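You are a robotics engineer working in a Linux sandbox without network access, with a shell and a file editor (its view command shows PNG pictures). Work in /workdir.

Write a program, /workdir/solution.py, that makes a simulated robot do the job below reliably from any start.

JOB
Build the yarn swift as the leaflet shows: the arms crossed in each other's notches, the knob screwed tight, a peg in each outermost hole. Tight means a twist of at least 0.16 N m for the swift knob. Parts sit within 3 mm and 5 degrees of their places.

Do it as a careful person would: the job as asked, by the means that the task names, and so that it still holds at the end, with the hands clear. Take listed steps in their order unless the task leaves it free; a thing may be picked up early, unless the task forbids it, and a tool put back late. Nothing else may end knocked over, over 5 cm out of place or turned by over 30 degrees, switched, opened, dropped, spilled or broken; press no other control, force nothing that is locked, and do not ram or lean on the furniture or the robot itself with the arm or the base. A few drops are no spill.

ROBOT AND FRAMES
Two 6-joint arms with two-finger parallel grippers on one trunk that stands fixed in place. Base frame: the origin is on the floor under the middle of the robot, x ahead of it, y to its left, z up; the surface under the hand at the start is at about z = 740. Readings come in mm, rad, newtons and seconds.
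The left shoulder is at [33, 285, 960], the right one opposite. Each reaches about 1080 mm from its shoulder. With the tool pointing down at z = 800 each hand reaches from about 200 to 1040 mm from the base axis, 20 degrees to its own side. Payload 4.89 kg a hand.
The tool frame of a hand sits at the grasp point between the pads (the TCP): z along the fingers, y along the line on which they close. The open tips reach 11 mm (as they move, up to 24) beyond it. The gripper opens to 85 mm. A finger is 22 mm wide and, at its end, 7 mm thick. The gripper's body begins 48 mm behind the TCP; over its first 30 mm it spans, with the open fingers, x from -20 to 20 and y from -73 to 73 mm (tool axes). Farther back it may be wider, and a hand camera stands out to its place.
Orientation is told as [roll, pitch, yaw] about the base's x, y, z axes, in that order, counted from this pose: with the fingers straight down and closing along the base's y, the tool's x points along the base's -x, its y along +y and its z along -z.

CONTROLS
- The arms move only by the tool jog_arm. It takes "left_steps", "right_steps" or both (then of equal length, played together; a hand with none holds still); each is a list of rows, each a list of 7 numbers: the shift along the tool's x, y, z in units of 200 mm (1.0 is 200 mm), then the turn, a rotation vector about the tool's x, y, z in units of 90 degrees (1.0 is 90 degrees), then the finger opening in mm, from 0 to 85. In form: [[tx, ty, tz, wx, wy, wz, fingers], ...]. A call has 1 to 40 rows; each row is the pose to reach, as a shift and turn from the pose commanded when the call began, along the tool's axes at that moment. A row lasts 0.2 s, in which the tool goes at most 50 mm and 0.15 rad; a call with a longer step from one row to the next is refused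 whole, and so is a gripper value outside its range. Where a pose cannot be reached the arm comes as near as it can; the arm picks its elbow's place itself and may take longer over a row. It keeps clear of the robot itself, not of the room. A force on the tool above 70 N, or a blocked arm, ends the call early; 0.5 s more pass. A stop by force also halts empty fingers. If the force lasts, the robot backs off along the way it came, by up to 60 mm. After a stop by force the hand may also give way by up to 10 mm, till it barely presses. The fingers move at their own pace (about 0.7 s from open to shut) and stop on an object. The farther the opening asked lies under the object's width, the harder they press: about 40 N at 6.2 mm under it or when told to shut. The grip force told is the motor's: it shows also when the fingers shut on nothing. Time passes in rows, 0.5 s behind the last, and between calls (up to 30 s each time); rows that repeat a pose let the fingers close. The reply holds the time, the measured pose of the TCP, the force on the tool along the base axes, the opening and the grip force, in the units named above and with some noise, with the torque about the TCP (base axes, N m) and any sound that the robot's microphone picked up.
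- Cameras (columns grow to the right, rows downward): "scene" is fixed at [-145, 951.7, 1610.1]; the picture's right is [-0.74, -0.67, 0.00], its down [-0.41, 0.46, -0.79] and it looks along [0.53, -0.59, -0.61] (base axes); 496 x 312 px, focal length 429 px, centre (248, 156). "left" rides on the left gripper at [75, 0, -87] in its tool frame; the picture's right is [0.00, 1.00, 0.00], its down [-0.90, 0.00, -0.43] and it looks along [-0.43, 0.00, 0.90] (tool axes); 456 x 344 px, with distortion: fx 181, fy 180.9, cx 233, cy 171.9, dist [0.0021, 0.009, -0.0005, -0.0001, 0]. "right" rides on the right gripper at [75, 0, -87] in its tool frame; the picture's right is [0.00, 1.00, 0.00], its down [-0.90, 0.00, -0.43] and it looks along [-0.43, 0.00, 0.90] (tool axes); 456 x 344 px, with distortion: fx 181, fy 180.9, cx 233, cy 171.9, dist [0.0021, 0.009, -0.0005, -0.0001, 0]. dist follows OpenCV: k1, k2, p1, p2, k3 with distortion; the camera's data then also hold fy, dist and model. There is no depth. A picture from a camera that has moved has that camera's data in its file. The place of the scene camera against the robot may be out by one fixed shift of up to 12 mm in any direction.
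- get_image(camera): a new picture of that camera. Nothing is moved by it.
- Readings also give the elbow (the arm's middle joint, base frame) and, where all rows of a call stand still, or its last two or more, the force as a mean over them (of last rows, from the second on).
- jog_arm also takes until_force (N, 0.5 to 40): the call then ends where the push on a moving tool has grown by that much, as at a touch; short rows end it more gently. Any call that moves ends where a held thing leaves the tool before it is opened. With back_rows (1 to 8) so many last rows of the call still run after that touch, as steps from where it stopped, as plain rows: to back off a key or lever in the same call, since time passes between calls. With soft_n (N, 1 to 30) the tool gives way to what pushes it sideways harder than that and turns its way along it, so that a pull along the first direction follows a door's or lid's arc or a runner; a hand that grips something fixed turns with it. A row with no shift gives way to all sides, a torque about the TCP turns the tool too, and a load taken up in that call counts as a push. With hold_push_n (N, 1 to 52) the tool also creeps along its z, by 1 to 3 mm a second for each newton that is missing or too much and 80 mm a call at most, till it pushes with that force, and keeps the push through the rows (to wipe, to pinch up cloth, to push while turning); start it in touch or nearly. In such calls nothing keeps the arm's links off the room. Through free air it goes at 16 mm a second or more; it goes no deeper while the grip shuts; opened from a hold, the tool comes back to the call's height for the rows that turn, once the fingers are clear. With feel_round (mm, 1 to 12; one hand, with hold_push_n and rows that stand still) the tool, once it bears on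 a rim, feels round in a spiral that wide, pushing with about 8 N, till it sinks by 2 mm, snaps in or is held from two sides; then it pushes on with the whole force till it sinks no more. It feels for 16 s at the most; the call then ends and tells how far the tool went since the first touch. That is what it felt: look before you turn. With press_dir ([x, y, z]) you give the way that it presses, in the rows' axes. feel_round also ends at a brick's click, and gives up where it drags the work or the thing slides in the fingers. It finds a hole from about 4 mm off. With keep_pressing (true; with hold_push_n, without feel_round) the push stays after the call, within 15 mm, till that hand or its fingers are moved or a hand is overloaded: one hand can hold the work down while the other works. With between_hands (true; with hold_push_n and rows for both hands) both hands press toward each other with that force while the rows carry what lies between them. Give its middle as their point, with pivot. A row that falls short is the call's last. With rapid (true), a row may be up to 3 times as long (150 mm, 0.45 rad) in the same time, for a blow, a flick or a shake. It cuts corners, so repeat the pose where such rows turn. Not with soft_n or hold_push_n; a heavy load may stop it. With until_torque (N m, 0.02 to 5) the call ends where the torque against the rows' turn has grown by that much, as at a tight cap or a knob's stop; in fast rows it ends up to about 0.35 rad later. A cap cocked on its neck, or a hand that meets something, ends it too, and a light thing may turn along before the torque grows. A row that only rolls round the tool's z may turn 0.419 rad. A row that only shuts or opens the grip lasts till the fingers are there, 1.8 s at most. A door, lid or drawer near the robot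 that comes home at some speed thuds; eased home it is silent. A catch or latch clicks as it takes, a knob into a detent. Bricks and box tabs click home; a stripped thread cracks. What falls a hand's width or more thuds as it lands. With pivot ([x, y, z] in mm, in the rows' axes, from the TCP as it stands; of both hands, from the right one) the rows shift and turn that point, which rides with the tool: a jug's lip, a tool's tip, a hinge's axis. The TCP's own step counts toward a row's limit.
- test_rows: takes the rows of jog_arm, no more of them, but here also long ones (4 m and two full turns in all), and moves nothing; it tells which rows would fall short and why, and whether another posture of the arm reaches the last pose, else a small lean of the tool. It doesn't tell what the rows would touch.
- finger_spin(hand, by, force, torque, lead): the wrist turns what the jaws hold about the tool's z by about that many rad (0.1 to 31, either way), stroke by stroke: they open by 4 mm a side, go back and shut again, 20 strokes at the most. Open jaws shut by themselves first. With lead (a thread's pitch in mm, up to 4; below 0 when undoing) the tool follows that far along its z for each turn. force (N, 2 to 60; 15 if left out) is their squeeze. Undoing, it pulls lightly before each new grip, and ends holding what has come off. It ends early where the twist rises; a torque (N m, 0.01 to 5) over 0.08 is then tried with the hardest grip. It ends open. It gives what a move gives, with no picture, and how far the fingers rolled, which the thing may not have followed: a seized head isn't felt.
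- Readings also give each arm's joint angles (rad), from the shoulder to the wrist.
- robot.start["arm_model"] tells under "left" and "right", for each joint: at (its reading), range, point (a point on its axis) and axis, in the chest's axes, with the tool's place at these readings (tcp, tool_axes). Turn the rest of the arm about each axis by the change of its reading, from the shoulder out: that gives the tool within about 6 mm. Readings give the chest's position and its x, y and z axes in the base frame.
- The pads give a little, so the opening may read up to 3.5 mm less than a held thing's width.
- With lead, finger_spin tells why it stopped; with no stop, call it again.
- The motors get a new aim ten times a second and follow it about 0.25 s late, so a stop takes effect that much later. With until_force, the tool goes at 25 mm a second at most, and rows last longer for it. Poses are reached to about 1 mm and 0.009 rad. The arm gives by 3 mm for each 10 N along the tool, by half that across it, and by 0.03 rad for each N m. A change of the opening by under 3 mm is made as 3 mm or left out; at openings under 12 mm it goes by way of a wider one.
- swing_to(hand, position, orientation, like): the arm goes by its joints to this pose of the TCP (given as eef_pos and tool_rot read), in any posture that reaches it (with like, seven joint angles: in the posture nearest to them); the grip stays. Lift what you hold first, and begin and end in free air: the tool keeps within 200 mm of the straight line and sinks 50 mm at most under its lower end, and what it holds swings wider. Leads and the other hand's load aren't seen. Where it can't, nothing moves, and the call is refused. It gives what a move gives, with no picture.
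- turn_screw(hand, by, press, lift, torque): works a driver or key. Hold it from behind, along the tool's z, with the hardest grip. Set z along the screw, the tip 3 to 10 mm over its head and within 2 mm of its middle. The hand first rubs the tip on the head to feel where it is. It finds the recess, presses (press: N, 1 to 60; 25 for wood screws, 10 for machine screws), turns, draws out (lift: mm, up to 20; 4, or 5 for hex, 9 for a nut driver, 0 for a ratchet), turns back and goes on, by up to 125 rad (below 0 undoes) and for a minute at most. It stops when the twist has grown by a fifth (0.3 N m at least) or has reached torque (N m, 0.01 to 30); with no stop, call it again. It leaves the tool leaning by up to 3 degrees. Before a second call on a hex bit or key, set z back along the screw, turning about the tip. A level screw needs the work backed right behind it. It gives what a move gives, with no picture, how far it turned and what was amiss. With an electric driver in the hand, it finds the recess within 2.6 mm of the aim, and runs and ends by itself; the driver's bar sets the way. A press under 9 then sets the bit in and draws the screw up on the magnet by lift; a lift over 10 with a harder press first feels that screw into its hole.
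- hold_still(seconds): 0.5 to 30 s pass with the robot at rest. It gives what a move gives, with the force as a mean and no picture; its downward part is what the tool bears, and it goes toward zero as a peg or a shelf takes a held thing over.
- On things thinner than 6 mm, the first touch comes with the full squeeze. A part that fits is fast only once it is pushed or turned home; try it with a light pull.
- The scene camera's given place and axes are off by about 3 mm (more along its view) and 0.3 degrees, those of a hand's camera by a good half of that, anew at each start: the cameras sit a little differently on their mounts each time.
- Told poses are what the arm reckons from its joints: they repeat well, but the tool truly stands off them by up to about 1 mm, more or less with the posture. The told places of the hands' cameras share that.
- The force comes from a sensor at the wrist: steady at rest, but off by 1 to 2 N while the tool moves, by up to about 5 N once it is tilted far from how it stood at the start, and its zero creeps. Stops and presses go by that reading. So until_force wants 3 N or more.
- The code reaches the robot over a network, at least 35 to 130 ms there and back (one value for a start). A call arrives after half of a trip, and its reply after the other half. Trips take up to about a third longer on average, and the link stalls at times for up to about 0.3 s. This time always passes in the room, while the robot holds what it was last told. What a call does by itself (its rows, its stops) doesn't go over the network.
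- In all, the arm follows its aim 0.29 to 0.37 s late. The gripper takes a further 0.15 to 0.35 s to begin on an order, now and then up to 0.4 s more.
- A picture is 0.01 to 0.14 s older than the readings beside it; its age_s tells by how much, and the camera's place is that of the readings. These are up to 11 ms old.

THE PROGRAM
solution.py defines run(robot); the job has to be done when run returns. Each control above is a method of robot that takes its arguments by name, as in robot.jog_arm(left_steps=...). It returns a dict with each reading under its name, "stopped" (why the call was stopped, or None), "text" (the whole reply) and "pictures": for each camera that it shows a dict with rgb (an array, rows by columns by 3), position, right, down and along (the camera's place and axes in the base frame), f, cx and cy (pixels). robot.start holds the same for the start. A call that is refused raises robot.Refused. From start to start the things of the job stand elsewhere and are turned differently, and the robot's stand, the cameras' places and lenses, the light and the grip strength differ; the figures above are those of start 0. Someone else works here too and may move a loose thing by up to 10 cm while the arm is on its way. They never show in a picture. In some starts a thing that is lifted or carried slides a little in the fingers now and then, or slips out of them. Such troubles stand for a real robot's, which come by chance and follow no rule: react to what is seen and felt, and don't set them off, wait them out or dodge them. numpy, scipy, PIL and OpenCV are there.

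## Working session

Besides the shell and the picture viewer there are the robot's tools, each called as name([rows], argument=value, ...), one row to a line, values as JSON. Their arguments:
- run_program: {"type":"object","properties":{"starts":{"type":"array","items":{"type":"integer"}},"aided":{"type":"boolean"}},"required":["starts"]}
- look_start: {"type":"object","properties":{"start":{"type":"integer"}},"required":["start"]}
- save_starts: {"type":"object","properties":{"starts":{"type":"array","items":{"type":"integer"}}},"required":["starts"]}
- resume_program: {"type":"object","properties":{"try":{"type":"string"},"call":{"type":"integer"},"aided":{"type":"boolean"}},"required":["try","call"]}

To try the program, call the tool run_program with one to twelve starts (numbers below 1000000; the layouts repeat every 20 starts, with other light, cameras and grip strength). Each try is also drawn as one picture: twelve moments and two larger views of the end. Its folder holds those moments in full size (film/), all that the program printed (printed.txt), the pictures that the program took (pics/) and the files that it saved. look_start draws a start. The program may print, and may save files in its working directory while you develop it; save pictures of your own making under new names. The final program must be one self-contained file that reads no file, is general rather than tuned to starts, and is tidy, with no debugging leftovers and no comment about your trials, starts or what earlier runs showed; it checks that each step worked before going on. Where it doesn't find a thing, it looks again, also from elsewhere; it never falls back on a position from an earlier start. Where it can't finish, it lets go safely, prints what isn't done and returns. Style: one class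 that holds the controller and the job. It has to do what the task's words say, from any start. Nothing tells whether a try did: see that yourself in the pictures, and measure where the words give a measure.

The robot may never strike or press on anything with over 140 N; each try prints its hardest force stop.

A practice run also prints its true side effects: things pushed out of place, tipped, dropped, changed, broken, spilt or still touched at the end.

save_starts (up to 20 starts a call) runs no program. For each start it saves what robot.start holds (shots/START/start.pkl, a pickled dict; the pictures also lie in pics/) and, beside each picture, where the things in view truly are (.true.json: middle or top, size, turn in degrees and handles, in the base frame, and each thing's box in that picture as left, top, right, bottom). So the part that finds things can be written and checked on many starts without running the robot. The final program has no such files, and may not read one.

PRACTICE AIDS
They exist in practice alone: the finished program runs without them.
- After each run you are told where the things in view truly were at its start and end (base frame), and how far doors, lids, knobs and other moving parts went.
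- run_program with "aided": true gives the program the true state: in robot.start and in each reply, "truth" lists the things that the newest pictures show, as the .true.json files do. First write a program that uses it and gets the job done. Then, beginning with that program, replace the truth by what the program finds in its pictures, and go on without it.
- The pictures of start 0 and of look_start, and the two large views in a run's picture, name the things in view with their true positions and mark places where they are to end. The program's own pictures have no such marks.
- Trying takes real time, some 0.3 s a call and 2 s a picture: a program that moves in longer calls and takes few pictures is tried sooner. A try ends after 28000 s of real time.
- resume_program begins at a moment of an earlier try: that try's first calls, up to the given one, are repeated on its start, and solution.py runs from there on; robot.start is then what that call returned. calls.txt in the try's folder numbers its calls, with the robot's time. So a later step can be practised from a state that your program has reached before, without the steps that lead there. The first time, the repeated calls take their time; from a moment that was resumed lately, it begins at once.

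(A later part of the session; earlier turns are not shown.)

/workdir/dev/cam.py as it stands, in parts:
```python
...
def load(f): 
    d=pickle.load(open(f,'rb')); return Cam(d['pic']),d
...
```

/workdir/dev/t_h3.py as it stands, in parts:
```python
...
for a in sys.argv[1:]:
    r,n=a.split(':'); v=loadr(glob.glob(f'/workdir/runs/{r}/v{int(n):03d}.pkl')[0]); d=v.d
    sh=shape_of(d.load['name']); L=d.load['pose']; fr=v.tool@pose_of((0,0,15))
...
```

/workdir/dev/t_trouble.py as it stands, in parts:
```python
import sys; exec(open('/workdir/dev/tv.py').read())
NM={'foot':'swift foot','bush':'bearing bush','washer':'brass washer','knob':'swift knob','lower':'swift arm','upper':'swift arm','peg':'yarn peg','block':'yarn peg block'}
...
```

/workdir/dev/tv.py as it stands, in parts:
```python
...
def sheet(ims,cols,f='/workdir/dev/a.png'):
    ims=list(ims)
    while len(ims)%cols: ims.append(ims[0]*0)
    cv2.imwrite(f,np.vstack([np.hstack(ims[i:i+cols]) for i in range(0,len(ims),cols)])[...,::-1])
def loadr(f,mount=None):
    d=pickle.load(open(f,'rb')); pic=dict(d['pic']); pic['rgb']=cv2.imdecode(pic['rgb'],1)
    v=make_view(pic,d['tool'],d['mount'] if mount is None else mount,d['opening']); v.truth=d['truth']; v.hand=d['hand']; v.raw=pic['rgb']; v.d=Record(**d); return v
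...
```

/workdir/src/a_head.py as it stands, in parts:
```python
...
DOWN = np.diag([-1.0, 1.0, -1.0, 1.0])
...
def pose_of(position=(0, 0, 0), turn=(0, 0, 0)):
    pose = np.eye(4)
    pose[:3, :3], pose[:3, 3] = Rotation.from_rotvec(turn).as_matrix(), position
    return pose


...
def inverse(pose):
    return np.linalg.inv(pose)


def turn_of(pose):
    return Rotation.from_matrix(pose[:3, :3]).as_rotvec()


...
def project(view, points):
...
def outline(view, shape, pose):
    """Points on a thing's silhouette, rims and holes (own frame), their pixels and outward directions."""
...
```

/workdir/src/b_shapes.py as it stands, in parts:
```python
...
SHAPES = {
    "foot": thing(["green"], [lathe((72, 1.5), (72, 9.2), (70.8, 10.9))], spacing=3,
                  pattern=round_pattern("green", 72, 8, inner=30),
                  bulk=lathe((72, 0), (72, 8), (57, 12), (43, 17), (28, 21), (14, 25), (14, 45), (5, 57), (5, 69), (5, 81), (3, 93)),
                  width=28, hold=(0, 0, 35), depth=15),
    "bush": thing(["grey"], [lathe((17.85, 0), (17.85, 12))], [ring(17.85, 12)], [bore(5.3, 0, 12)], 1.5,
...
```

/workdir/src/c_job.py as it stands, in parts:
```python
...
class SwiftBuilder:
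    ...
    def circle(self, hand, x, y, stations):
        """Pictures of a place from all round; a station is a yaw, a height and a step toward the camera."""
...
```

run_program(starts=[20,22,26,27,38,39,31,32,35,36,37,21], aided=true)

```text
start 20: the program ran to its end; ended at 542 s after 301 calls; force stops 0; side effects: none; picture: runs/017_start20/film.png
truly, at the start (base frame, mm): 
truly, at the end (base frame, mm): swift foot middle [540.0, 118.0, 786.0], turned -165.0 degrees; swift arm middle [540.0, 119.0, 806.0], turned 1.0 degrees; swift arm middle [540.0, 119.0, 806.0], turned 91.0 degrees; brass washer middle [540.0, 118.0, 817.0], turned -111.0 degrees; yarn peg middle [544.0, -41.0, 852.0], turned -100.0 degrees; yarn peg middle [699.0, 120.0, 851.0], turned -129.0 degrees; yarn peg middle [380.0, 117.0, 851.0], turned -75.0 degrees; yarn peg middle [536.0, 279.0, 850.0], turned 167.0 degrees; swift knob middle [540.0, 118.0, 835.0], turned -7.0 degrees
 END t 541.9 11

start 22: the program ran to its end; ended at 553 s after 311 calls; force stops 0; side effects: none; picture: runs/017_start22/film.png
truly, at the start (base frame, mm): 
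truly, at the end (base frame, mm): swift foot middle [625.0, 36.0, 786.0], turned 120.0 degrees; swift arm middle [624.0, 36.0, 806.0], turned 175.0 degrees; swift arm middle [624.0, 36.0, 806.0], turned 86.0 degrees; brass washer middle [625.0, 36.0, 817.0], turned -90.0 degrees; yarn peg middle [613.0, -124.0, 852.0], turned -102.0 degrees; yarn peg middle [783.0, 23.0, 851.0], turned -115.0 degrees; yarn peg middle [465.0, 49.0, 851.0], turned -82.0 degrees; yarn peg middle [636.0, 196.0, 850.0], turned -139.0 degrees; swift knob middle [625.0, 36.0, 835.0], turned 71.0 degrees
 END t 552.8 11

start 26: the program ran to its end; ended at 551 s after 304 calls; force stops 0; side effects: none; picture: runs/017_start26/film.png
truly, at the start (base frame, mm): 
truly, at the end (base frame, mm): swift foot middle [480.0, 65.0, 786.0], turned 158.0 degrees; swift arm middle [480.0, 65.0, 806.0], turned 78.0 degrees; swift arm middle [480.0, 65.0, 806.0], turned -11.0 degrees; brass washer middle [480.0, 65.0, 817.0], turned -69.0 degrees; yarn peg middle [448.0, -92.0, 851.0], turned -105.0 degrees; yarn peg middle [637.0, 34.0, 851.0], turned -116.0 degrees; yarn peg middle [323.0, 96.0, 851.0], turned -85.0 degrees; yarn peg middle [513.0, 221.0, 851.0], turned -178.0 degrees; swift knob middle [480.0, 65.0, 835.0], turned 173.0 degrees
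 END t 550.9 11

start 27: the program ran to its end; ended at 506 s after 286 calls; force stops 0; side effects: none; picture: runs/017_start27/film.png
truly, at the start (base frame, mm): 
truly, at the end (base frame, mm): swift foot middle [575.0, 40.0, 786.0], turned 68.0 degrees; swift arm middle [576.0, 40.0, 806.0], turned 80.0 degrees; swift arm middle [576.0, 40.0, 806.0], turned -9.0 degrees; brass washer middle [576.0, 40.0, 817.0], turned -56.0 degrees; yarn peg middle [548.0, -117.0, 851.0], turned -89.0 degrees; yarn peg middle [734.0, 15.0, 852.0], turned -107.0 degrees; yarn peg middle [418.0, 66.0, 850.0], turned -87.0 degrees; yarn peg middle [603.0, 198.0, 851.0], turned -174.0 degrees; swift knob middle [575.0, 40.0, 835.0], turned 88.0 degrees
 END t 505.9 11

start 38: the program ran to its end; ended at 489 s after 274 calls; force stops 0; side effects: none; picture: runs/017_start38/film.png
truly, at the start (base frame, mm): 
truly, at the end (base frame, mm): swift foot middle [658.0, -109.0, 786.0], turned -146.0 degrees; swift arm middle [658.0, -109.0, 806.0], turned 55.0 degrees; swift arm middle [658.0, -109.0, 806.0], turned -36.0 degrees; brass washer middle [658.0, -109.0, 817.0], turned -113.0 degrees; yarn peg middle [566.0, -240.0, 851.0], turned -121.0 degrees; yarn peg middle [787.0, -203.0, 852.0], turned -81.0 degrees; yarn peg middle [528.0, -15.0, 850.0], turned -110.0 degrees; yarn peg middle [751.0, 21.0, 851.0], turned 178.0 degrees; swift knob middle [658.0, -109.0, 835.0], turned -163.0 degrees; fittings board middle [432.0, -346.0, 748.0], turned -108.0 degrees
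 END t 488.9 11

start 39: the program ran to its end; ended at 528 s after 288 calls; force stops 0; side effects: none; picture: runs/017_start39/film.png
truly, at the start (base frame, mm): 
truly, at the end (base frame, mm): swift foot middle [508.0, -97.0, 786.0], turned 10.0 degrees; bearing bush middle [508.0, -96.0, 791.0], turned -129.0 degrees; swift arm middle [507.0, -96.0, 806.0], turned -150.0 degrees; swift arm middle [508.0, -96.0, 806.0], turned -60.0 degrees; brass washer middle [507.0, -97.0, 817.0], turned -84.0 degrees; yarn peg middle [588.0, -235.0, 851.0], turned -75.0 degrees; yarn peg middle [646.0, -16.0, 851.0], turned -45.0 degrees; yarn peg middle [369.0, -176.0, 851.0], turned -79.0 degrees; yarn peg middle [428.0, 42.0, 851.0], turned 48.0 degrees; swift knob middle [508.0, -97.0, 835.0], turned -151.0 degrees; fittings board middle [461.0, -351.0, 748.0], turned -84.0 degrees
 END t 527.5 11

start 31: the program ran to its end; ended at 741 s after 481 calls; force stops 0; side effects: none; picture: runs/017_start31/film.png
truly, at the start (base frame, mm): swift foot middle [638.0, 61.0, 786.0], turned 160.0 degrees; bearing bush middle [662.0, -103.0, 746.0], turned 173.0 degrees; swift arm middle [583.0, 213.0, 749.0], turned -172.0 degrees; swift arm middle [725.0, 324.0, 749.0], turned 5.0 degrees; brass washer middle [493.0, -247.0, 758.0], turned -117.0 degrees; yarn peg middle [712.0, -245.0, 799.0], turned -95.0 degrees; yarn peg middle [708.0, -290.0, 799.0], turned -95.0 degrees; yarn peg middle [705.0, -335.0, 799.0], turned -95.0 degrees; yarn peg middle [701.0, -380.0, 799.0], turned -95.0 degrees; swift knob middle [621.0, -410.0, 754.0], turned 70.0 degrees; fittings board middle [493.0, -247.0, 748.0], turned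 -117.0 degrees; yarn peg block middle [706.0, -312.0, 751.0], turned -95.0 degrees
truly, at the end (base frame, mm): swift foot middle [523.0, 15.0, 786.0], turned -155.0 degrees; swift arm middle [524.0, 16.0, 806.0], turned -140.0 degrees; swift arm middle [524.0, 16.0, 806.0], turned -51.0 degrees; yarn peg middle [623.0, -110.0, 851.0], turned -67.0 degrees; yarn peg middle [401.0, -86.0, 851.0], turned -93.0 degrees; yarn peg middle [647.0, 118.0, 851.0], turned -122.0 degrees; yarn peg middle [424.0, 141.0, 851.0], turned -126.0 degrees; swift knob middle [523.0, 15.0, 835.0], turned 63.0 degrees
upper the upper is not in the fingers | peg 2 the peg 2 would not go into its place | peg 2 the peg 2 would not go into its place END t 740.5 11

start 32: the program ran to its end; ended at 650 s after 430 calls; force stops 0; side effects: none; picture: runs/017_start32/film.png
truly, at the start (base frame, mm): swift foot middle [753.0, 52.0, 786.0], turned -142.0 degrees; bearing bush middle [608.0, 21.0, 746.0], turned -54.0 degrees; swift arm middle [632.0, 228.0, 749.0], turned -2.0 degrees; swift arm middle [641.0, 350.0, 749.0], turned -22.0 degrees; brass washer middle [539.0, -297.0, 758.0], turned -88.0 degrees; yarn peg middle [800.0, -194.0, 799.0], turned -100.0 degrees; yarn peg middle [792.0, -238.0, 799.0], turned -100.0 degrees; yarn peg middle [784.0, -282.0, 799.0], turned -100.0 degrees; yarn peg middle [776.0, -326.0, 799.0], turned -100.0 degrees; swift knob middle [679.0, -124.0, 754.0], turned -133.0 degrees; fittings board middle [539.0, -297.0, 748.0], turned -88.0 degrees; yarn peg block middle [788.0, -260.0, 751.0], turned -100.0 degrees
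truly, at the end (base frame, mm): swift foot middle [553.0, -87.0, 786.0], turned -157.0 degrees; bearing bush middle [554.0, -87.0, 791.0], turned -56.0 degrees; swift arm middle [553.0, -87.0, 806.0], turned 29.0 degrees; swift arm middle [553.0, -87.0, 806.0], turned -59.0 degrees; brass washer middle [553.0, -88.0, 817.0], turned -87.0 degrees; yarn peg middle [634.0, -225.0, 851.0], turned -102.0 degrees; yarn peg middle [693.0, -9.0, 851.0], turned -100.0 degrees; yarn peg middle [414.0, -165.0, 851.0], turned -49.0 degrees; yarn peg middle [472.0, 50.0, 851.0], turned -135.0 degrees; swift knob middle [553.0, -87.0, 835.0], turned -129.0 degrees
peg 1 the peg 1 would not go into its place | peg 1 the peg 1 would not go into its place END t 650.0 11

start 35: the program ran to its end; ended at 477 s after 280 calls; force stops 0; side effects: none; picture: runs/017_start35/film.png
truly, at the start (base frame, mm): swift foot middle [489.0, -93.0, 786.0], turned 175.0 degrees; bearing bush middle [399.0, -468.0, 746.0], turned 85.0 degrees; swift arm middle [441.0, 198.0, 749.0], turned 1.0 degrees; swift arm middle [489.0, 293.0, 749.0], turned -5.0 degrees; brass washer middle [354.0, -284.0, 758.0], turned -93.0 degrees; yarn peg middle [486.0, -278.0, 799.0], turned -93.0 degrees; yarn peg middle [483.0, -323.0, 799.0], turned -93.0 degrees; yarn peg middle [480.0, -368.0, 799.0], turned -93.0 degrees; yarn peg middle [478.0, -413.0, 799.0], turned -93.0 degrees; swift knob middle [291.0, -35.0, 754.0], turned -52.0 degrees; leaflet middle [771.0, 21.0, 873.0], turned -97.0 degrees; yarn peg block middle [482.0, -346.0, 751.0], turned -93.0 degrees; fittings board middle [354.0, -284.0, 748.0], turned -93.0 degrees; cotton reel middle [796.0, -570.0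, 768.0], turned -90.0 degrees; cotton reel middle [846.0, -500.0, 768.0], turned -90.0 degrees
truly, at the end (base frame, mm): swift foot middle [489.0, -93.0, 786.0], turned 173.0 degrees; bearing bush middle [490.0, -93.0, 791.0], turned 72.0 degrees; swift arm middle [489.0, -94.0, 806.0], turned 34.0 degrees; swift arm middle [489.0, -94.0, 806.0], turned -56.0 degrees; brass washer middle [489.0, -93.0, 817.0], turned -96.0 degrees; yarn peg middle [578.0, -227.0, 851.0], turned -94.0 degrees; yarn peg middle [356.0, -183.0, 851.0], turned -71.0 degrees; yarn peg middle [622.0, -5.0, 851.0], turned -100.0 degrees; yarn peg middle [399.0, 39.0, 851.0], turned 168.0 degrees; swift knob middle [489.0, -93.0, 835.0], turned -63.0 degrees; yarn peg block middle [482.0, -346.0, 751.0], turned -93.0 degrees; fittings board middle [354.0, -284.0, 748.0], turned -93.0 degrees
 END t 476.8 11

start 36: the program ran to its end; ended at 483 s after 277 calls; force stops 0; side effects: none; picture: runs/017_start36/film.png
truly, at the start (base frame, mm): swift foot middle [420.0, 168.0, 786.0], turned 106.0 degrees; bearing bush middle [570.0, 122.0, 746.0], turned 21.0 degrees; swift arm middle [628.0, 330.0, 749.0], turned 6.0 degrees; swift arm middle [582.0, 458.0, 749.0], turned -8.0 degrees; brass washer middle [416.0, -208.0, 758.0], turned -105.0 degrees; yarn peg middle [606.0, -195.0, 799.0], turned -83.0 degrees; yarn peg middle [611.0, -240.0, 799.0], turned -83.0 degrees; yarn peg middle [617.0, -284.0, 799.0], turned -83.0 degrees; yarn peg middle [623.0, -329.0, 799.0], turned -83.0 degrees; swift knob middle [563.0, -130.0, 754.0], turned 130.0 degrees; yarn peg block middle [614.0, -262.0, 751.0], turned -83.0 degrees; leaflet middle [817.0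, 2.0, 873.0], turned -93.0 degrees; cotton reel middle [946.0, -400.0, 768.0], turned -90.0 degrees; cotton reel middle [896.0, -470.0, 768.0], turned -90.0 degrees; fittings board middle [416.0, -208.0, 748.0], turned -105.0 degrees
truly, at the end (base frame, mm): swift foot middle [419.0, 168.0, 786.0], turned 103.0 degrees; swift arm middle [420.0, 167.0, 806.0], turned 13.0 degrees; swift arm middle [420.0, 168.0, 806.0], turned -77.0 degrees; yarn peg middle [575.0, 203.0, 851.0], turned -98.0 degrees; yarn peg middle [383.0, 323.0, 851.0], turned -153.0 degrees; swift knob middle [419.0, 168.0, 835.0], turned 150.0 degrees
 END t 482.9 11

start 37: the program ran to its end; ended at 529 s after 292 calls; force stops 0; side effects: none; picture: runs/017_start37/film.png
truly, at the start (base frame, mm): swift foot middle [588.0, 116.0, 786.0], turned -50.0 degrees; bearing bush middle [715.0, -338.0, 746.0], turned -54.0 degrees; swift arm middle [399.0, 42.0, 749.0], turned 84.0 degrees; swift arm middle [605.0, 327.0, 749.0], turned 24.0 degrees; brass washer middle [425.0, -284.0, 758.0], turned -91.0 degrees; yarn peg middle [615.0, -249.0, 799.0], turned -94.0 degrees; yarn peg middle [612.0, -294.0, 799.0], turned -94.0 degrees; yarn peg middle [609.0, -339.0, 799.0], turned -94.0 degrees; yarn peg middle [606.0, -384.0, 799.0], turned -94.0 degrees; swift knob middle [542.0, -112.0, 754.0], turned 36.0 degrees; yarn peg block middle [610.0, -317.0, 751.0], turned -94.0 degrees; fittings board middle [425.0, -284.0, 748.0], turned -91.0 degrees; leaflet middle [888.0, -50.0, 873.0], turned -98.0 degrees
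truly, at the end (base frame, mm): swift foot middle [540.0, 126.0, 786.0], turned 18.0 degrees; swift arm middle [540.0, 126.0, 806.0], turned 1.0 degrees; swift arm middle [540.0, 126.0, 806.0], turned 92.0 degrees; brass washer middle [539.0, 126.0, 817.0], turned -96.0 degrees; yarn peg middle [701.0, 129.0, 851.0], turned -95.0 degrees; yarn peg middle [534.0, 287.0, 850.0], turned -143.0 degrees; swift knob middle [540.0, 126.0, 835.0], turned 5.0 degrees; fittings board middle [425.0, -283.0, 748.0], turned -91.0 degrees
 END t 529.4 11

start 21: the program ran to its end; ended at 516 s after 293 calls; force stops 0; side effects: none; picture: runs/017_start21/film.png
truly, at the start (base frame, mm): swift foot middle [564.0, 131.0, 786.0], turned -5.0 degrees; bearing bush middle [437.0, 61.0, 746.0], turned 120.0 degrees; swift arm middle [534.0, 371.0, 749.0], turned 3.0 degrees; swift arm middle [604.0, 472.0, 749.0], turned 2.0 degrees; brass washer middle [474.0, -194.0, 758.0], turned -89.0 degrees; yarn peg middle [608.0, -30.0, 799.0], turned -103.0 degrees; yarn peg middle [597.0, -74.0, 799.0], turned -103.0 degrees; yarn peg middle [587.0, -118.0, 799.0], turned -103.0 degrees; yarn peg middle [577.0, -162.0, 799.0], turned -103.0 degrees; swift knob middle [470.0, -395.0, 754.0], turned 39.0 degrees; yarn peg block middle [592.0, -96.0, 751.0], turned -103.0 degrees; fittings board middle [474.0, -194.0, 748.0], turned -89.0 degrees; leaflet middle [858.0, 175.0, 873.0], turned -81.0 degrees
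truly, at the end (base frame, mm): swift foot middle [554.0, 92.0, 786.0], turned 5.0 degrees; swift arm middle [555.0, 92.0, 806.0], turned 78.0 degrees; swift arm middle [555.0, 92.0, 806.0], turned -12.0 degrees; yarn peg middle [520.0, -64.0, 851.0], turned -119.0 degrees; yarn peg middle [712.0, 60.0, 851.0], turned -118.0 degrees; yarn peg middle [399.0, 125.0, 851.0], turned -104.0 degrees; yarn peg middle [588.0, 249.0, 851.0], turned -160.0 degrees; swift knob middle [554.0, 92.0, 835.0], turned 39.0 degrees
 END t 515.6 11
```

```bash
cd /workdir && grep -A42 -m1 "peg 2 t" runs/017_start31/log.txt | cut -c1-150; echo; grep -A34 -m1 "peg 1 t" runs/017_start32/log.txt | cut -c1-150;  python3 dev/t_trouble.py 017 | cut -c1-120 | head -70
```

```text
-- peg 2 t 538.7 call 287
v65rc300 block measured [ 709.8 -312.5  740. ] 0.94
v66rc303 block measured [ 709.8 -312.3  740. ] 1.0
v67rc310 peg 2 in hand [-0.3  0.7 -1. ] 0.94 [-1.1  0.7  0.7] [-0.6 -0. ] 0.94
foot seen [525.   15.4] 1.0
lower seen [ 0.3  0.  -0. ] 0.0 0.97
correction [ 1.2 -0.4 -1.1]
short 6.1 [-1.2, 0.6, -1.2] True
v68rc316 peg 2 in hand [0.  0.1 0. ] 0.97 [0.1 0.1 0.1] [ 0.1 -0. ] 1.0
foot seen [525.   15.4] 1.0
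lower seen [ 0.1  0.1 -0. ] 0.4 0.97
correction [ 0.6 -0.9  0.1]
short 6.3 [-2.0, 0.3, 0.2] True
v69rc322 peg 2 in hand [-0. -0. -0.] 0.97 [-0.  -0.  -0.1] [ 0.2 -0. ] 0.97
foot seen [525.   15.4] 1.0
lower seen [0.1 0.3 0. ] 0.3 0.96
correction [ 0.6 -0.7  0. ]
short 5.5 [-1.0, 1.0, -0.5] True
v70rc328 peg 2 in hand [-0.  0. -0.] 0.97 [ 0.   0.1 -0.1] [ 0.3 -0.1] 1.0
foot seen [525.2  15.5] 1.0
lower seen [-0.   0.6 -0. ] 0.4 0.97
correction [ 0.7 -0.5 -0. ]
short 6.1 [-0.8, 1.9, 2.0] True
v71rc334 peg 2 in hand [-0.  -0.1 -0. ] 0.94 [-0.5 -0.1  1. ] [-0.2  0. ] 1.0
foot seen [525.1  15.7] 0.99
lower seen [0.1 0.6 0. ] -0.1 0.99
correction [-0.2  0.2  0.1]
short 6.2 [-1.0, 1.2, 1.3] True
v72rc340 peg 2 in hand [-0. -0. -0.] 0.94 [-0.6 -0.   1.1] [-0.3 -0. ] 0.97
foot seen [525.3  15.5] 0.99
lower seen [-0.1  0.6  0.1] -0.1 0.99
correction [0.1 0.1 0.1]
short 6.7 [-0.8, 1.6, 2.2] True
SETBACK peg 2 the peg 2 would not go into its place
-- peg 2 t 592.4 call 343
v73rc358 block measured [ 711.2 -312.6  740. ] 0.89
v74rc361 block measured [ 710.9 -312.3  740. ] 0.99
v75rc368 peg 2 in hand [-0.   0.8  0.2] 0.95 [ 0.4  1.  -0.2] [-2.7 -0.9] 0.97
foot seen [524.9  15.5] 1.0
lower seen [ 0.1  0.7 -0. ] -0.1 0.98
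correction [0.4 0.5 0.2]
short 5.5 [-3.2, -1.1, 1.1] True
v76rc374 peg 2 in hand [ 0.1  0.1 -0.1] 0.95 [-2.6  0.2  4.9] [ 3.2 -0.1] 0.96

-- peg 1 t 435.8 call 216
v46rc220 block measured [ 788.1 -259.3  740. ] 1.0
v47rc223 block measured [ 788.  -259.4  740. ] 0.99
v48rc230 peg 1 in hand [0.5 0.8 4.9] 0.95 [ 6.   1.3 -0.2] [-7.7 -1.2] 1.0
foot seen [553.2 -87.3] 0.99
lower seen [-0.   0.2 -0. ] -0.2 0.99
correction [0.9 0.3 5.4]
v49rc233 peg 1 in hand [ 0.3 -0.   0. ] 0.91 [ 0.3 -0.   0.3] [-0.5  0. ] 0.96
foot seen [553.3 -87.3] 1.0
lower seen [-0.   0.1 -0. ] -0.1 0.97
correction [-0.1 -0.1  0.3]
short 3.5 [0.4, -0.5, -0.7] True
v50rc239 peg 1 in hand [-0.   0.1 -0. ] 0.98 [-0.   0.1  0. ] [-0.3 -0. ] 0.98
foot seen [553.3 -87.6] 0.99
lower seen [ 0.5  0.4 -0.1] -0.8 0.99
correction [-0.4  1.9 -0.2]
short 3.4 [0.5, -0.2, -0.3] True
v51rc245 peg 1 in hand [-0.  0. -0.] 0.96 [-0.7 -0.   2. ] [-1.3  0. ] 0.98
foot seen [553.4 -87.1] 0.99
lower seen [ 0.4  0.4 -0.1] -0.2 0.97
correction [-0.3  1.   0.1]
short 4.6 [0.3, -0.7, 1.7] True
v52rc251 peg 1 in hand [ 0. -0. -0.] 1.0 [-0.   0.   0.2] [-0.4 -0.1] 1.0
foot seen [553.3 -87.2] 0.99
lower seen [ 0.4  0.5 -0.1] -0.0 0.97
correction [-0.2  0.1  0.1]
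short 3.5 [0.7, -0.4, -0.6] True
v53rc257 peg 1 in hand [ 0.2 -0.1  0. ] 0.96 [-0.5 -0.2  2.1] [-1.6  0.1] 0.94
foot seen [553.1 -87.2] 1.0
lower seen [ 0.4  0.5 -0.1] 0.3 0.97
correction [ 0.3 -0.9 -0. ]
short 5.2 [0.9, -0.4, 1.0] True
v54rc263 peg 1 in hand [-0.1  0.1  0. ] 1.0 [ 0.4  0.1 -1.2] [0.2 0. ] 1.0
foot seen [553.2 -87.3] 0.96
lower seen [ 0.4  0.5 -0.1] -0.3 0.97
017_start20
   049 peg 1 slid [ 0.6 -1.6 -0.4] tilt 0 tool 1
   054 peg 2 slid [ 0.9 -1.9  0.1] tilt 1 tool 1
017_start21
   012 swift foot moved [ -9. -39.   0.] stand_foot/locate
   043 peg 0 slid [ 1.7 -0.   0.2] tilt 0 tool 0
   044 peg 0 slid [ 2.6  0.2 -0.2] tilt 0 tool 0
   048 peg 1 slid [3.3 1.3 0. ] tilt 0 tool 0
   049 peg 1 slid [3.5 1.1 0.5] tilt 0 tool 0
   053 peg 2 slid [ 3.2  0.6 -0.1] tilt 0 tool 0
   054 peg 2 slid [ 3.   0.8 -0.1] tilt 0 tool 0
   059 peg 3 slid [-0.3  0.1  0.6] tilt 2 tool 2
017_start22
   055 peg 1 slid [ 0.5 -2.3 -0.1] tilt 0 tool 0
017_start26
017_start27
   047 peg 0 slid [ 1.9 -0.7  0.9] tilt 0 tool 1
   051 peg 1 slid [ 3.3 -0.8  0.9] tilt 0 tool 0
   052 peg 1 slid [ 3.2 -1.   0.2] tilt 1 tool 1
   056 peg 2 slid [ 2.8 -1.2 -0.1] tilt 0 tool 0
   057 peg 2 slid [ 2.7 -0.8  0.3] tilt 0 tool 1
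017_start31
   012 swift foot moved [-29. -11.   0.] stand_foot/locate
   013 swift foot moved [-85. -35.   0.] stand_foot/locate
   036 swift arm1 moved [-58. -86.   0.] add/search/circle
   057 peg 0 slid [ 0.5  1.9 -0.1] tilt 0 tool 0
   062 peg 1 slid [0.2 2.4 0. ] tilt 0 tool 0
   063 peg 1 slid [0.7 2.2 0.4] tilt 0 tool 0
   067 peg 2 slid [-0.8  2.5 -0.3] tilt 0 tool 0
   068 peg 2 slid [-0.6  2.2  0.8] tilt 1 tool 0
   069 peg 2 slid [-0.6  1.6  0.7] tilt 1 tool 0
   070 peg 2 slid [-0.8  2.4  0. ] tilt 1 tool 0
   071 peg 2 slid [-0.6  2.1  0.4] tilt 1 tool 0
   072 peg 2 slid [-0.4  2.1  0.7] tilt 1 tool 0
   075 peg 2 slid [-0.7  1.9  1.2] tilt 0 tool 0
   076 peg 2 slid [-0.9  2.5  0.7] tilt 1 tool 0
   077 peg 2 slid [-0.5  1.8  1. ] tilt 0 tool 0
   078 peg 2 slid [0.1 2.4 0.7] tilt 0 tool 1
   079 peg 2 slid [0.1 2.4 0.5] tilt 0 tool 0
   080 peg 2 slid [-0.2  2.   1.3] tilt 0 tool 0
   090 peg 2 slid [-2.8 -0.7  0.9] tilt 0 tool 0
   091 peg 2 slid [-2.  -1.1  0.6] tilt 1 tool 1
017_start32
   012 swift foot moved [-200. -139.    0.] stand_foot/locate
   037 knob slid [-0.1  0.2 -0.2] tilt 2 tool 0
   048 peg 1 slid [1.2 1.2 3. ] tilt 0 tool 0
   049 peg 1 slid [1.5 0.7 3.2] tilt 0 tool 0
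   050 peg 1 slid [1.3 0.6 3.1] tilt 0 tool 0
   051 peg 1 slid [1.8 1.6 3.1] tilt 1 tool 1
   052 peg 1 slid [1.9 1.2 3.4] tilt 0 tool 0
   053 peg 1 slid [2.  1.4 2.6] tilt 1 tool 0
   054 peg 1 slid [2.1 1.1 2.7] tilt 1 tool 0
   058 peg 1 slid [ 0.8  1.1 -2. ] tilt 0 tool 0
   060 peg 1 slid [ 1.   1.1 -1.9] tilt 0 tool 0
   063 peg 1 slid [ 1.3  1.6 -1.7] tilt 0 tool 0
   067 peg 1 slid [ 1.2  1.1 -1.7] tilt 0 tool 0
   069 peg 1 slid [ 1.5  1.1 -2. ] tilt 0 tool 0
017_start35
   044 peg 1 slid [-2.2 -1.6  0.1] tilt 0 tool 0
   045 peg 1 slid [-2.7 -0.8 -0.5] tilt 0 tool 0
   050 peg 2 slid [-1.7 -1.4 -0. ] tilt 1 tool 1
017_start36
   039 peg 0 slid [ 1.8 -0.2  0.3] tilt 0 tool 0
   040 peg 0 slid [ 2.2 -0.2 -0.3] tilt 0 tool 0
   044 peg 1 slid [ 4.2 -0.8  3.3] tilt 0 tool 0
   045 peg 1 slid [ 3.9 -0.8  2.6] tilt 1 tool 2
017_start37
   012 swift foot moved [-48.  11.   0.] stand_foot/locate
   037 knob slid [2.9 0.4 0.2] tilt 1 tool 0
   043 peg 0 slid [2.  0.8 0.5] tilt 0 tool 0
```

```bash
cd /workdir && cat > dev/t_peg.py <<'EOF'
import sys; exec(open('/workdir/dev/tv.py').read())
ims=[]
for a in sys.argv[1:]:
    r,n=a.split(':'); v=loadr(glob.glob(f'/workdir/runs/{r}/v{int(n):03d}.pkl')[0]); d=v.d
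    car,side=d.holes[d.load['name']]
    peg=d.tool@d.load['pose']
    S=8; im=cv2.resize(v.raw,None,fx=S,fy=S,interpolation=cv2.INTER_CUBIC)
    for sh,p,c in ((SHAPES['peg'],peg,(0,255,255)),(SHAPES[car],d.at[car],(0,0,255))):
        for q in outline(v,sh,p)[1]: cv2.circle(im,tuple(np.round((q+.5)*S-.5).astype(int).tolist()),1,c,-1)
    c=project(v,peg[:3,3])*S
    im=cv2.getRectSubPix(im,(640,640),(float(round(c[0])),float(round(c[1]))))
    cv2.putText(im,a,(5,18),0,.6,(255,255,0),2); ims.append(im)
sheet(ims,2)
EOF
python3 dev/t_peg.py 017_start31:69 017_start31:72 017_start32:50 017_start32:54
```

```text
(no output)
```

View /workdir/dev/a.png

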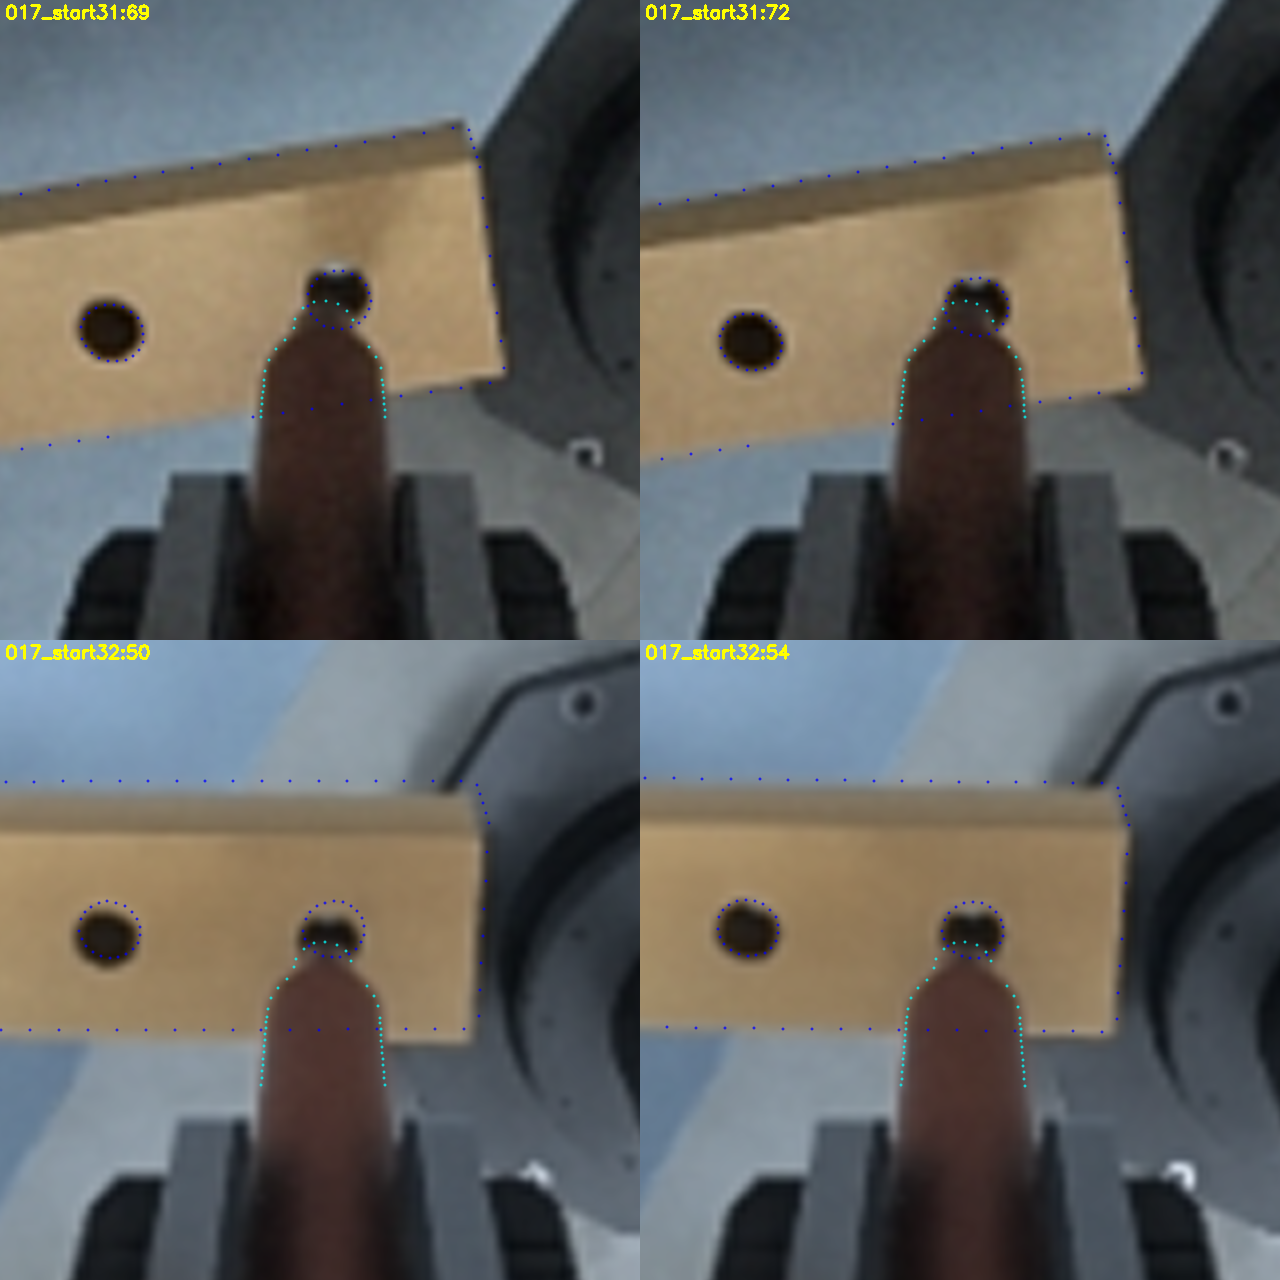

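```bash
cd /workdir && cat > dev/t_err.py <<'EOF'
import sys; exec(open('/workdir/dev/tv.py').read())
for r in sys.argv[1:]:
  print(r)
  for f in sorted(glob.glob(f'/workdir/runs/{r}/v*.pkl')):
    d=Record(**pickle.load(open(f,'rb')))
    if d.load:
        e=inverse(d.aim)@d.tool
        tip=(inverse(d.aim)@d.tool@d.load['pose'])[:3,3]-d.load['pose'][:3,3]
        print(' ',f[-7:-4],d.load['name'],d.who.split('/')[-1][:8],e[:3,3].round(1),(turn_of(e)*1000).round(0),'tip',tip.round(1))
EOF
python3 dev/t_err.py 017_start31 017_start32 | cut -c1-110
```

```text
017_start31
  028 bush check_lo [-0.  -0.2  0.1] [ 3.  2. -1.] tip [ 0.  -0.2  0.1]
  032 lower check_lo [ 0.4 -0.   0.1] [ 5. -3.  3.] tip [ 0.3 -0.2  0.1]
  043 upper check_lo [0.9 0.4 0.9] [2. 3. 1.] tip [1.  0.4 0.8]
  047 washer check_lo [-0.3 -0.4  0. ] [ 1.  0. -1.] tip [-0.3 -0.4  0. ]
  051 knob check_lo [-0.6  0.2  0.2] [ 0.  0. -0.] tip [-0.6  0.2  0.2]
  057 peg 0 check_lo [ 0.5 -0.7  0.4] [-0.  0. -2.] tip [ 0.5 -0.7  0.4]
  058 peg 0 in_hole [-0.1 -1.  -0.7] [ 6.  2. -2.] tip [ 0.  -1.5 -0.7]
  062 peg 1 check_lo [ 0.7 -1.5 -0.9] [ 2. -0.  1.] tip [ 0.6 -1.7 -0.9]
  063 peg 1 in_hole [ 1.1 -1.5 -0.9] [ 1. -3.  1.] tip [ 0.8 -1.6 -0.9]
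  067 peg 2 check_lo [ 0.8 -1.7 -0.2] [ 0. -3. -3.] tip [ 0.6 -1.7 -0.2]
  068 peg 2 check_lo [ 1.2 -1.7 -0.3] [ 0.  1. -3.] tip [ 1.3 -1.8 -0.3]
  069 peg 2 check_lo [ 0.9 -1.8 -0.2] [ 0.  1. -3.] tip [ 0.9 -1.9 -0.2]
  070 peg 2 check_lo [ 1.1 -1.9 -0.4] [ 2.  1. -3.] tip [ 1.2 -2.  -0.4]
  071 peg 2 check_lo [ 0.7 -1.9  0.1] [ 2.  1. -3.] tip [ 0.8 -2.1  0.1]
  072 peg 2 check_lo [ 1.5 -1.7 -0.2] [ 2.  1. -3.] tip [ 1.6 -1.8 -0.2]
  075 peg 2 check_lo [ 0.8 -1.8  0.2] [ 2. -2. -2.] tip [ 0.7 -1.9  0.2]
  076 peg 2 check_lo [ 1.4 -2.3 -0.2] [ 1.  4. -1.] tip [ 1.6 -2.4 -0.2]
  077 peg 2 check_lo [ 1.  -2.2  0.2] [ 1. -2. -1.] tip [ 0.9 -2.3  0.2]
  078 peg 2 check_lo [ 1.1 -2.1 -0.2] [ 7. -1. -1.] tip [ 1.  -2.7 -0.2]
  079 peg 2 check_lo [ 1.3 -2.3  0. ] [ 1. -1. -1.] tip [ 1.2 -2.4  0. ]
  080 peg 2 check_lo [ 1.  -2.3 -0. ] [ 1. -1. -1.] tip [ 0.9 -2.4 -0. ]
  090 peg 2 check_lo [ 1.2  0.3 -0.9] [ 2.  4. -2.] tip [ 1.5  0.2 -0.9]
  091 peg 2 in_hole [ 1.1  0.5 -0.8] [ 4.  4. -3.] tip [ 1.4  0.2 -0.8]
  095 peg 3 check_lo [ 0.4 -0.1 -0.2] [ 1. -1. -1.] tip [ 0.4 -0.2 -0.2]
  096 peg 3 in_hole [-0.3 -0.2 -0.3] [-1. -1. -2.] tip [-0.4 -0.1 -0.3]
017_start32
  021 bush check_lo [ 0.3 -1.2 -0.2] [-0.  0.  0.] tip [ 0.3 -1.2 -0.2]
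  025 lower check_lo [0.1 0.3 0.5] [ 0. -1.  1.] tip [0.1 0.3 0.5]
  029 upper check_lo [ 0.3 -0.1  0.5] [-1.  3.  2.] tip [ 0.4 -0.   0.4]
  033 washer check_lo [0.5 0.1 0.1] [ 1. -1. -1.] tip [0.5 0.1 0.1]
  037 knob check_lo [ 0.5 -0.4  0.1] [-1. -1. -1.] tip [ 0.4 -0.3  0.1]
  043 peg 0 check_lo [0.4 0.2 0.5] [ 2.  0. -1.] tip [0.4 0.  0.5]
  044 peg 0 in_hole [-0.  -0.3 -0.2] [-0. -4. -1.] tip [-0.3 -0.3 -0.2]
  048 peg 1 check_lo [-1.6 -1.3  0.6] [0. 1. 2.] tip [-1.5 -1.3  0.6]
  049 peg 1 check_lo [-1.1 -1.5  0.5] [0. 2. 2.] tip [-0.9 -1.5  0.5]
  050 peg 1 check_lo [-0.7 -1.5  0. ] [-2. -1.  2.] tip [-0.8 -1.4  0. ]
  051 peg 1 check_lo [-1.3 -0.9 -0.1] [-5. -2.  2.] tip [-1.4 -0.5 -0.1]
  052 peg 1 check_lo [-1.  -1.4  0.5] [3. 2. 2.] tip [-0.9 -1.6  0.5]
  053 peg 1 check_lo [-1.2 -1.   0.3] [ 0. -2.  2.] tip [-1.4 -1.   0.3]
  054 peg 1 check_lo [-1.  -1.1  0.2] [ 1. -0.  2.] tip [-1.  -1.2  0.2]
  057 peg 1 check_lo [-0.9 -0.9  0.7] [ 0. -1. -1.] tip [-1.  -0.9  0.7]
  058 peg 1 in_hole [-1.  -0.5  0.7] [-6. -1. -2.] tip [-1.  -0.1  0.6]
  059 peg 1 check_lo [-0.8 -1.4  0.5] [-0. -0. -1.] tip [-0.8 -1.4  0.5]
  060 peg 1 check_lo [-1.1 -1.4  0.1] [-0.  1. -1.] tip [-1.  -1.4  0.1]
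  061 peg 1 check_lo [-0.8 -1.4  0.4] [-0.  0. -1.] tip [-0.8 -1.4  0.4]
  062 peg 1 check_lo [-0.6 -1.4  0.3] [-0.  1. -1.] tip [-0.5 -1.3  0.3]
  063 peg 1 check_lo [-1.2 -1.1  0.1] [-0.  1. -1.] tip [-1.1 -1.   0.1]
  066 peg 1 check_lo [-1.9 -1.6  0.3] [-0. -2. -0.] tip [-2.  -1.6  0.3]
  067 peg 1 check_lo [-1.3 -1.1 -0.3] [-4.  3. -0.] tip [-1.1 -0.8 -0.3]
  068 peg 1 check_lo [-1.3 -1.5  0.1] [-2. -1.  0.] tip [-1.4 -1.3  0.1]
  069 peg 1 in_hole [-1.1 -0.7 -0.1] [-2.  1.  1.] tip [-1.  -0.5 -0.1]
  073 peg 2 check_lo [-1.  -0.4  0.4] [-4.  1. -3.] tip [-0.9 -0.1  0.4]
  074 peg 2 in_hole [-1.3 -0.6 -0.1] [-1. -2.  5.] tip [-1.5 -0.5 -0.1]
  078 peg 3 check_lo [ 0.3 -0.3  0.2] [ 0. -1.  3.] tip [ 0.2 -0.3  0.2]
  079 peg 3 in_hole [-0.1  0.   0.1] [ 0.  5. -4.] tip [0.2 0.  0.1]
```

```bash
cd /workdir && sed -n '305,322p' runs/017_start31/calls.txt | tr '\n' ';'; cat src/a_head.py > solution.py; cat >> solution.py <<'EOF'

def run(robot):
    def meas(r):
        p = pose_of(r['right_eef_pos']); p[:3,:3] = Rotation.from_euler('xyz', r['right_tool_rot']).as_matrix(); return p @ DOWN
    P0 = meas(robot.start); c = np.zeros(3)
    print(P0[:3,3])
    def go(d, n=1, **kw):
        nonlocal c
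        d = np.array(d, float)
        r = robot.jog_arm(right_steps=[[*(d*min(1,(i+1)/n)/200),0,0,0,0] for i in range(n+(0 if kw else 1))], **kw)
        c = c + d
        e = inverse(P0) @ meas(r)
        print(d, kw, 'err', (e[:3,3]-c).round(1), (turn_of(e)*1000).round(0), r['stopped'] and 'stop')
    go([0,0,0]); go([0,0,0]); go([0,0,0], 10)
    go([0,0,-30]); go([0,0,0], 5); go([0,0,30]); go([0,0,0], 5)
    go([0,1.5,0]); go([0,0,-20]); go([0,0,20], 4, until_force=4); go([0,-1.5,0]); go([0,0,-20]); go([0,0,20], 4, until_force=4)
    go([30,0,0]); go([-30,0,0]); go([-30,0,0]); go([30,0,0]); go([0,30,0]); go([0,-30,0]); go([0,-30,0]); go([0,30,0])
EOF
```

```text
305 550.0 s jog_arm;306 551.4 s jog_arm;307 552.9 s jog_arm;308 553.0 s test_rows;309 556.6 s jog_arm;310 556.7 s get_image;311 558.1 s jog_arm;312 560.1 s jog_arm;313 561.5 s jog_arm;314 561.6 s test_rows;315 562.8 s jog_arm;316 562.9 s get_image;317 564.3 s jog_arm;318 566.2 s jog_arm;319 567.6 s jog_arm;320 567.8 s test_rows;321 568.9 s jog_arm;322 569.0 s get_image;
```

resume_program(try="runs/017_start31", call=315, aided=true)

```text
start 31: the program ran to its end; ended at 592 s after 21 calls; force stops 0; side effects: hw peg1 is still touched; picture: runs/018_start31/film.png
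truly, at the start (base frame, mm): swift foot middle [638.0, 61.0, 786.0], turned 160.0 degrees; bearing bush middle [662.0, -103.0, 746.0], turned 173.0 degrees; swift arm middle [583.0, 213.0, 749.0], turned -172.0 degrees; swift arm middle [725.0, 324.0, 749.0], turned 5.0 degrees; brass washer middle [493.0, -247.0, 758.0], turned -117.0 degrees; yarn peg middle [712.0, -245.0, 799.0], turned -95.0 degrees; yarn peg middle [708.0, -290.0, 799.0], turned -95.0 degrees; yarn peg middle [705.0, -335.0, 799.0], turned -95.0 degrees; yarn peg middle [701.0, -380.0, 799.0], turned -95.0 degrees; swift knob middle [621.0, -410.0, 754.0], turned 70.0 degrees; fittings board middle [493.0, -247.0, 748.0], turned -117.0 degrees; yarn peg block middle [706.0, -312.0, 751.0], turned -95.0 degrees
truly, at the end (base frame, mm): swift foot middle [523.0, 15.0, 786.0], turned -155.0 degrees; bearing bush middle [524.0, 15.0, 791.0], turned 172.0 degrees; swift arm middle [524.0, 15.0, 806.0], turned -141.0 degrees; swift arm middle [523.0, 15.0, 806.0], turned -52.0 degrees; brass washer middle [523.0, 15.0, 817.0], turned -114.0 degrees; yarn peg middle [714.0, -245.0, 799.0], turned -94.0 degrees; yarn peg middle [401.0, -85.0, 875.0], turned -64.0 degrees; yarn peg middle [647.0, 116.0, 851.0], turned -125.0 degrees; yarn peg middle [424.0, 141.0, 851.0], turned -128.0 degrees; swift knob middle [523.0, 15.0, 835.0], turned 63.0 degrees; fittings board middle [493.0, -247.0, 748.0], turned -117.0 degrees; yarn peg block middle [709.0, -312.0, 751.0], turned -94.0 degrees
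[401.1 -84.1 898.4]
[0. 0. 0.] {} err [ 0.   0.  -0.1] [-0. -0.  0.] None
[0. 0. 0.] {} err [ 0.   0.  -0.1] [-0. -0.  0.] None
[0. 0. 0.] {} err [ 0.   0.  -0.1] [-0. -0.  0.] None
[  0.   0. -30.] {} err [-0.7  0.1  0.1] [-0. -0.  0.] None
[0. 0. 0.] {} err [-0.7  0.1  0.1] [-0. -0.  0.] None
[ 0.  0. 30.] {} err [-1.  -0.1  0.4] [ 0.  0. -2.] None
[0. 0. 0.] {} err [-1.  -0.1  0.3] [-0. -0.  0.] None
[0.  1.5 0. ] {} err [-0.6 -0.5  0.4] [-0. -0.  0.] None
[  0.   0. -20.] {} err [-0.7  0.1 -0.4] [-0. -0.  0.] None
[ 0.  0. 20.] {'until_force': 4} err [-0.6 -0.2 -0.1] [-0. -0.  0.] None
[ 0.  -1.5  0. ] {} err [-0.8  0.1 -0.1] [-0. -0.  0.] None
[  0.   0. -20.] {} err [-0.6 -0.   0.4] [-0. -0.  0.] None
[ 0.  0. 20.] {'until_force': 4} err [-0.6 -0.1  0.6] [-0. -0.  0.] None
[30.  0.  0.] {} err [-0.7  0.  -0.4] [-0. -0.  0.] None
[-30.   0.   0.] {} err [-0.5 -0.1  0.3] [-0. -0.  0.] None
[-30.   0.   0.] {} err [0.3 0.4 0.1] [-0. -0.  0.] None
[30.  0.  0.] {} err [-0.4 -0.   0.1] [-0. -0.  0.] None
[ 0. 30.  0.] {} err [-0.3 -0.2  0.5] [-0. -0.  0.] None
[  0. -30.   0.] {} err [-0.2 -0.4 -0. ] [-0. -0.  0.] None
[  0. -30.   0.] {} err [-0.6 -0.3 -0.1] [ 0.  1. -2.] None
[ 0. 30.  0.] {} err [-0.2 -0.2  0.2] [-0. -0.  0.] None
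```

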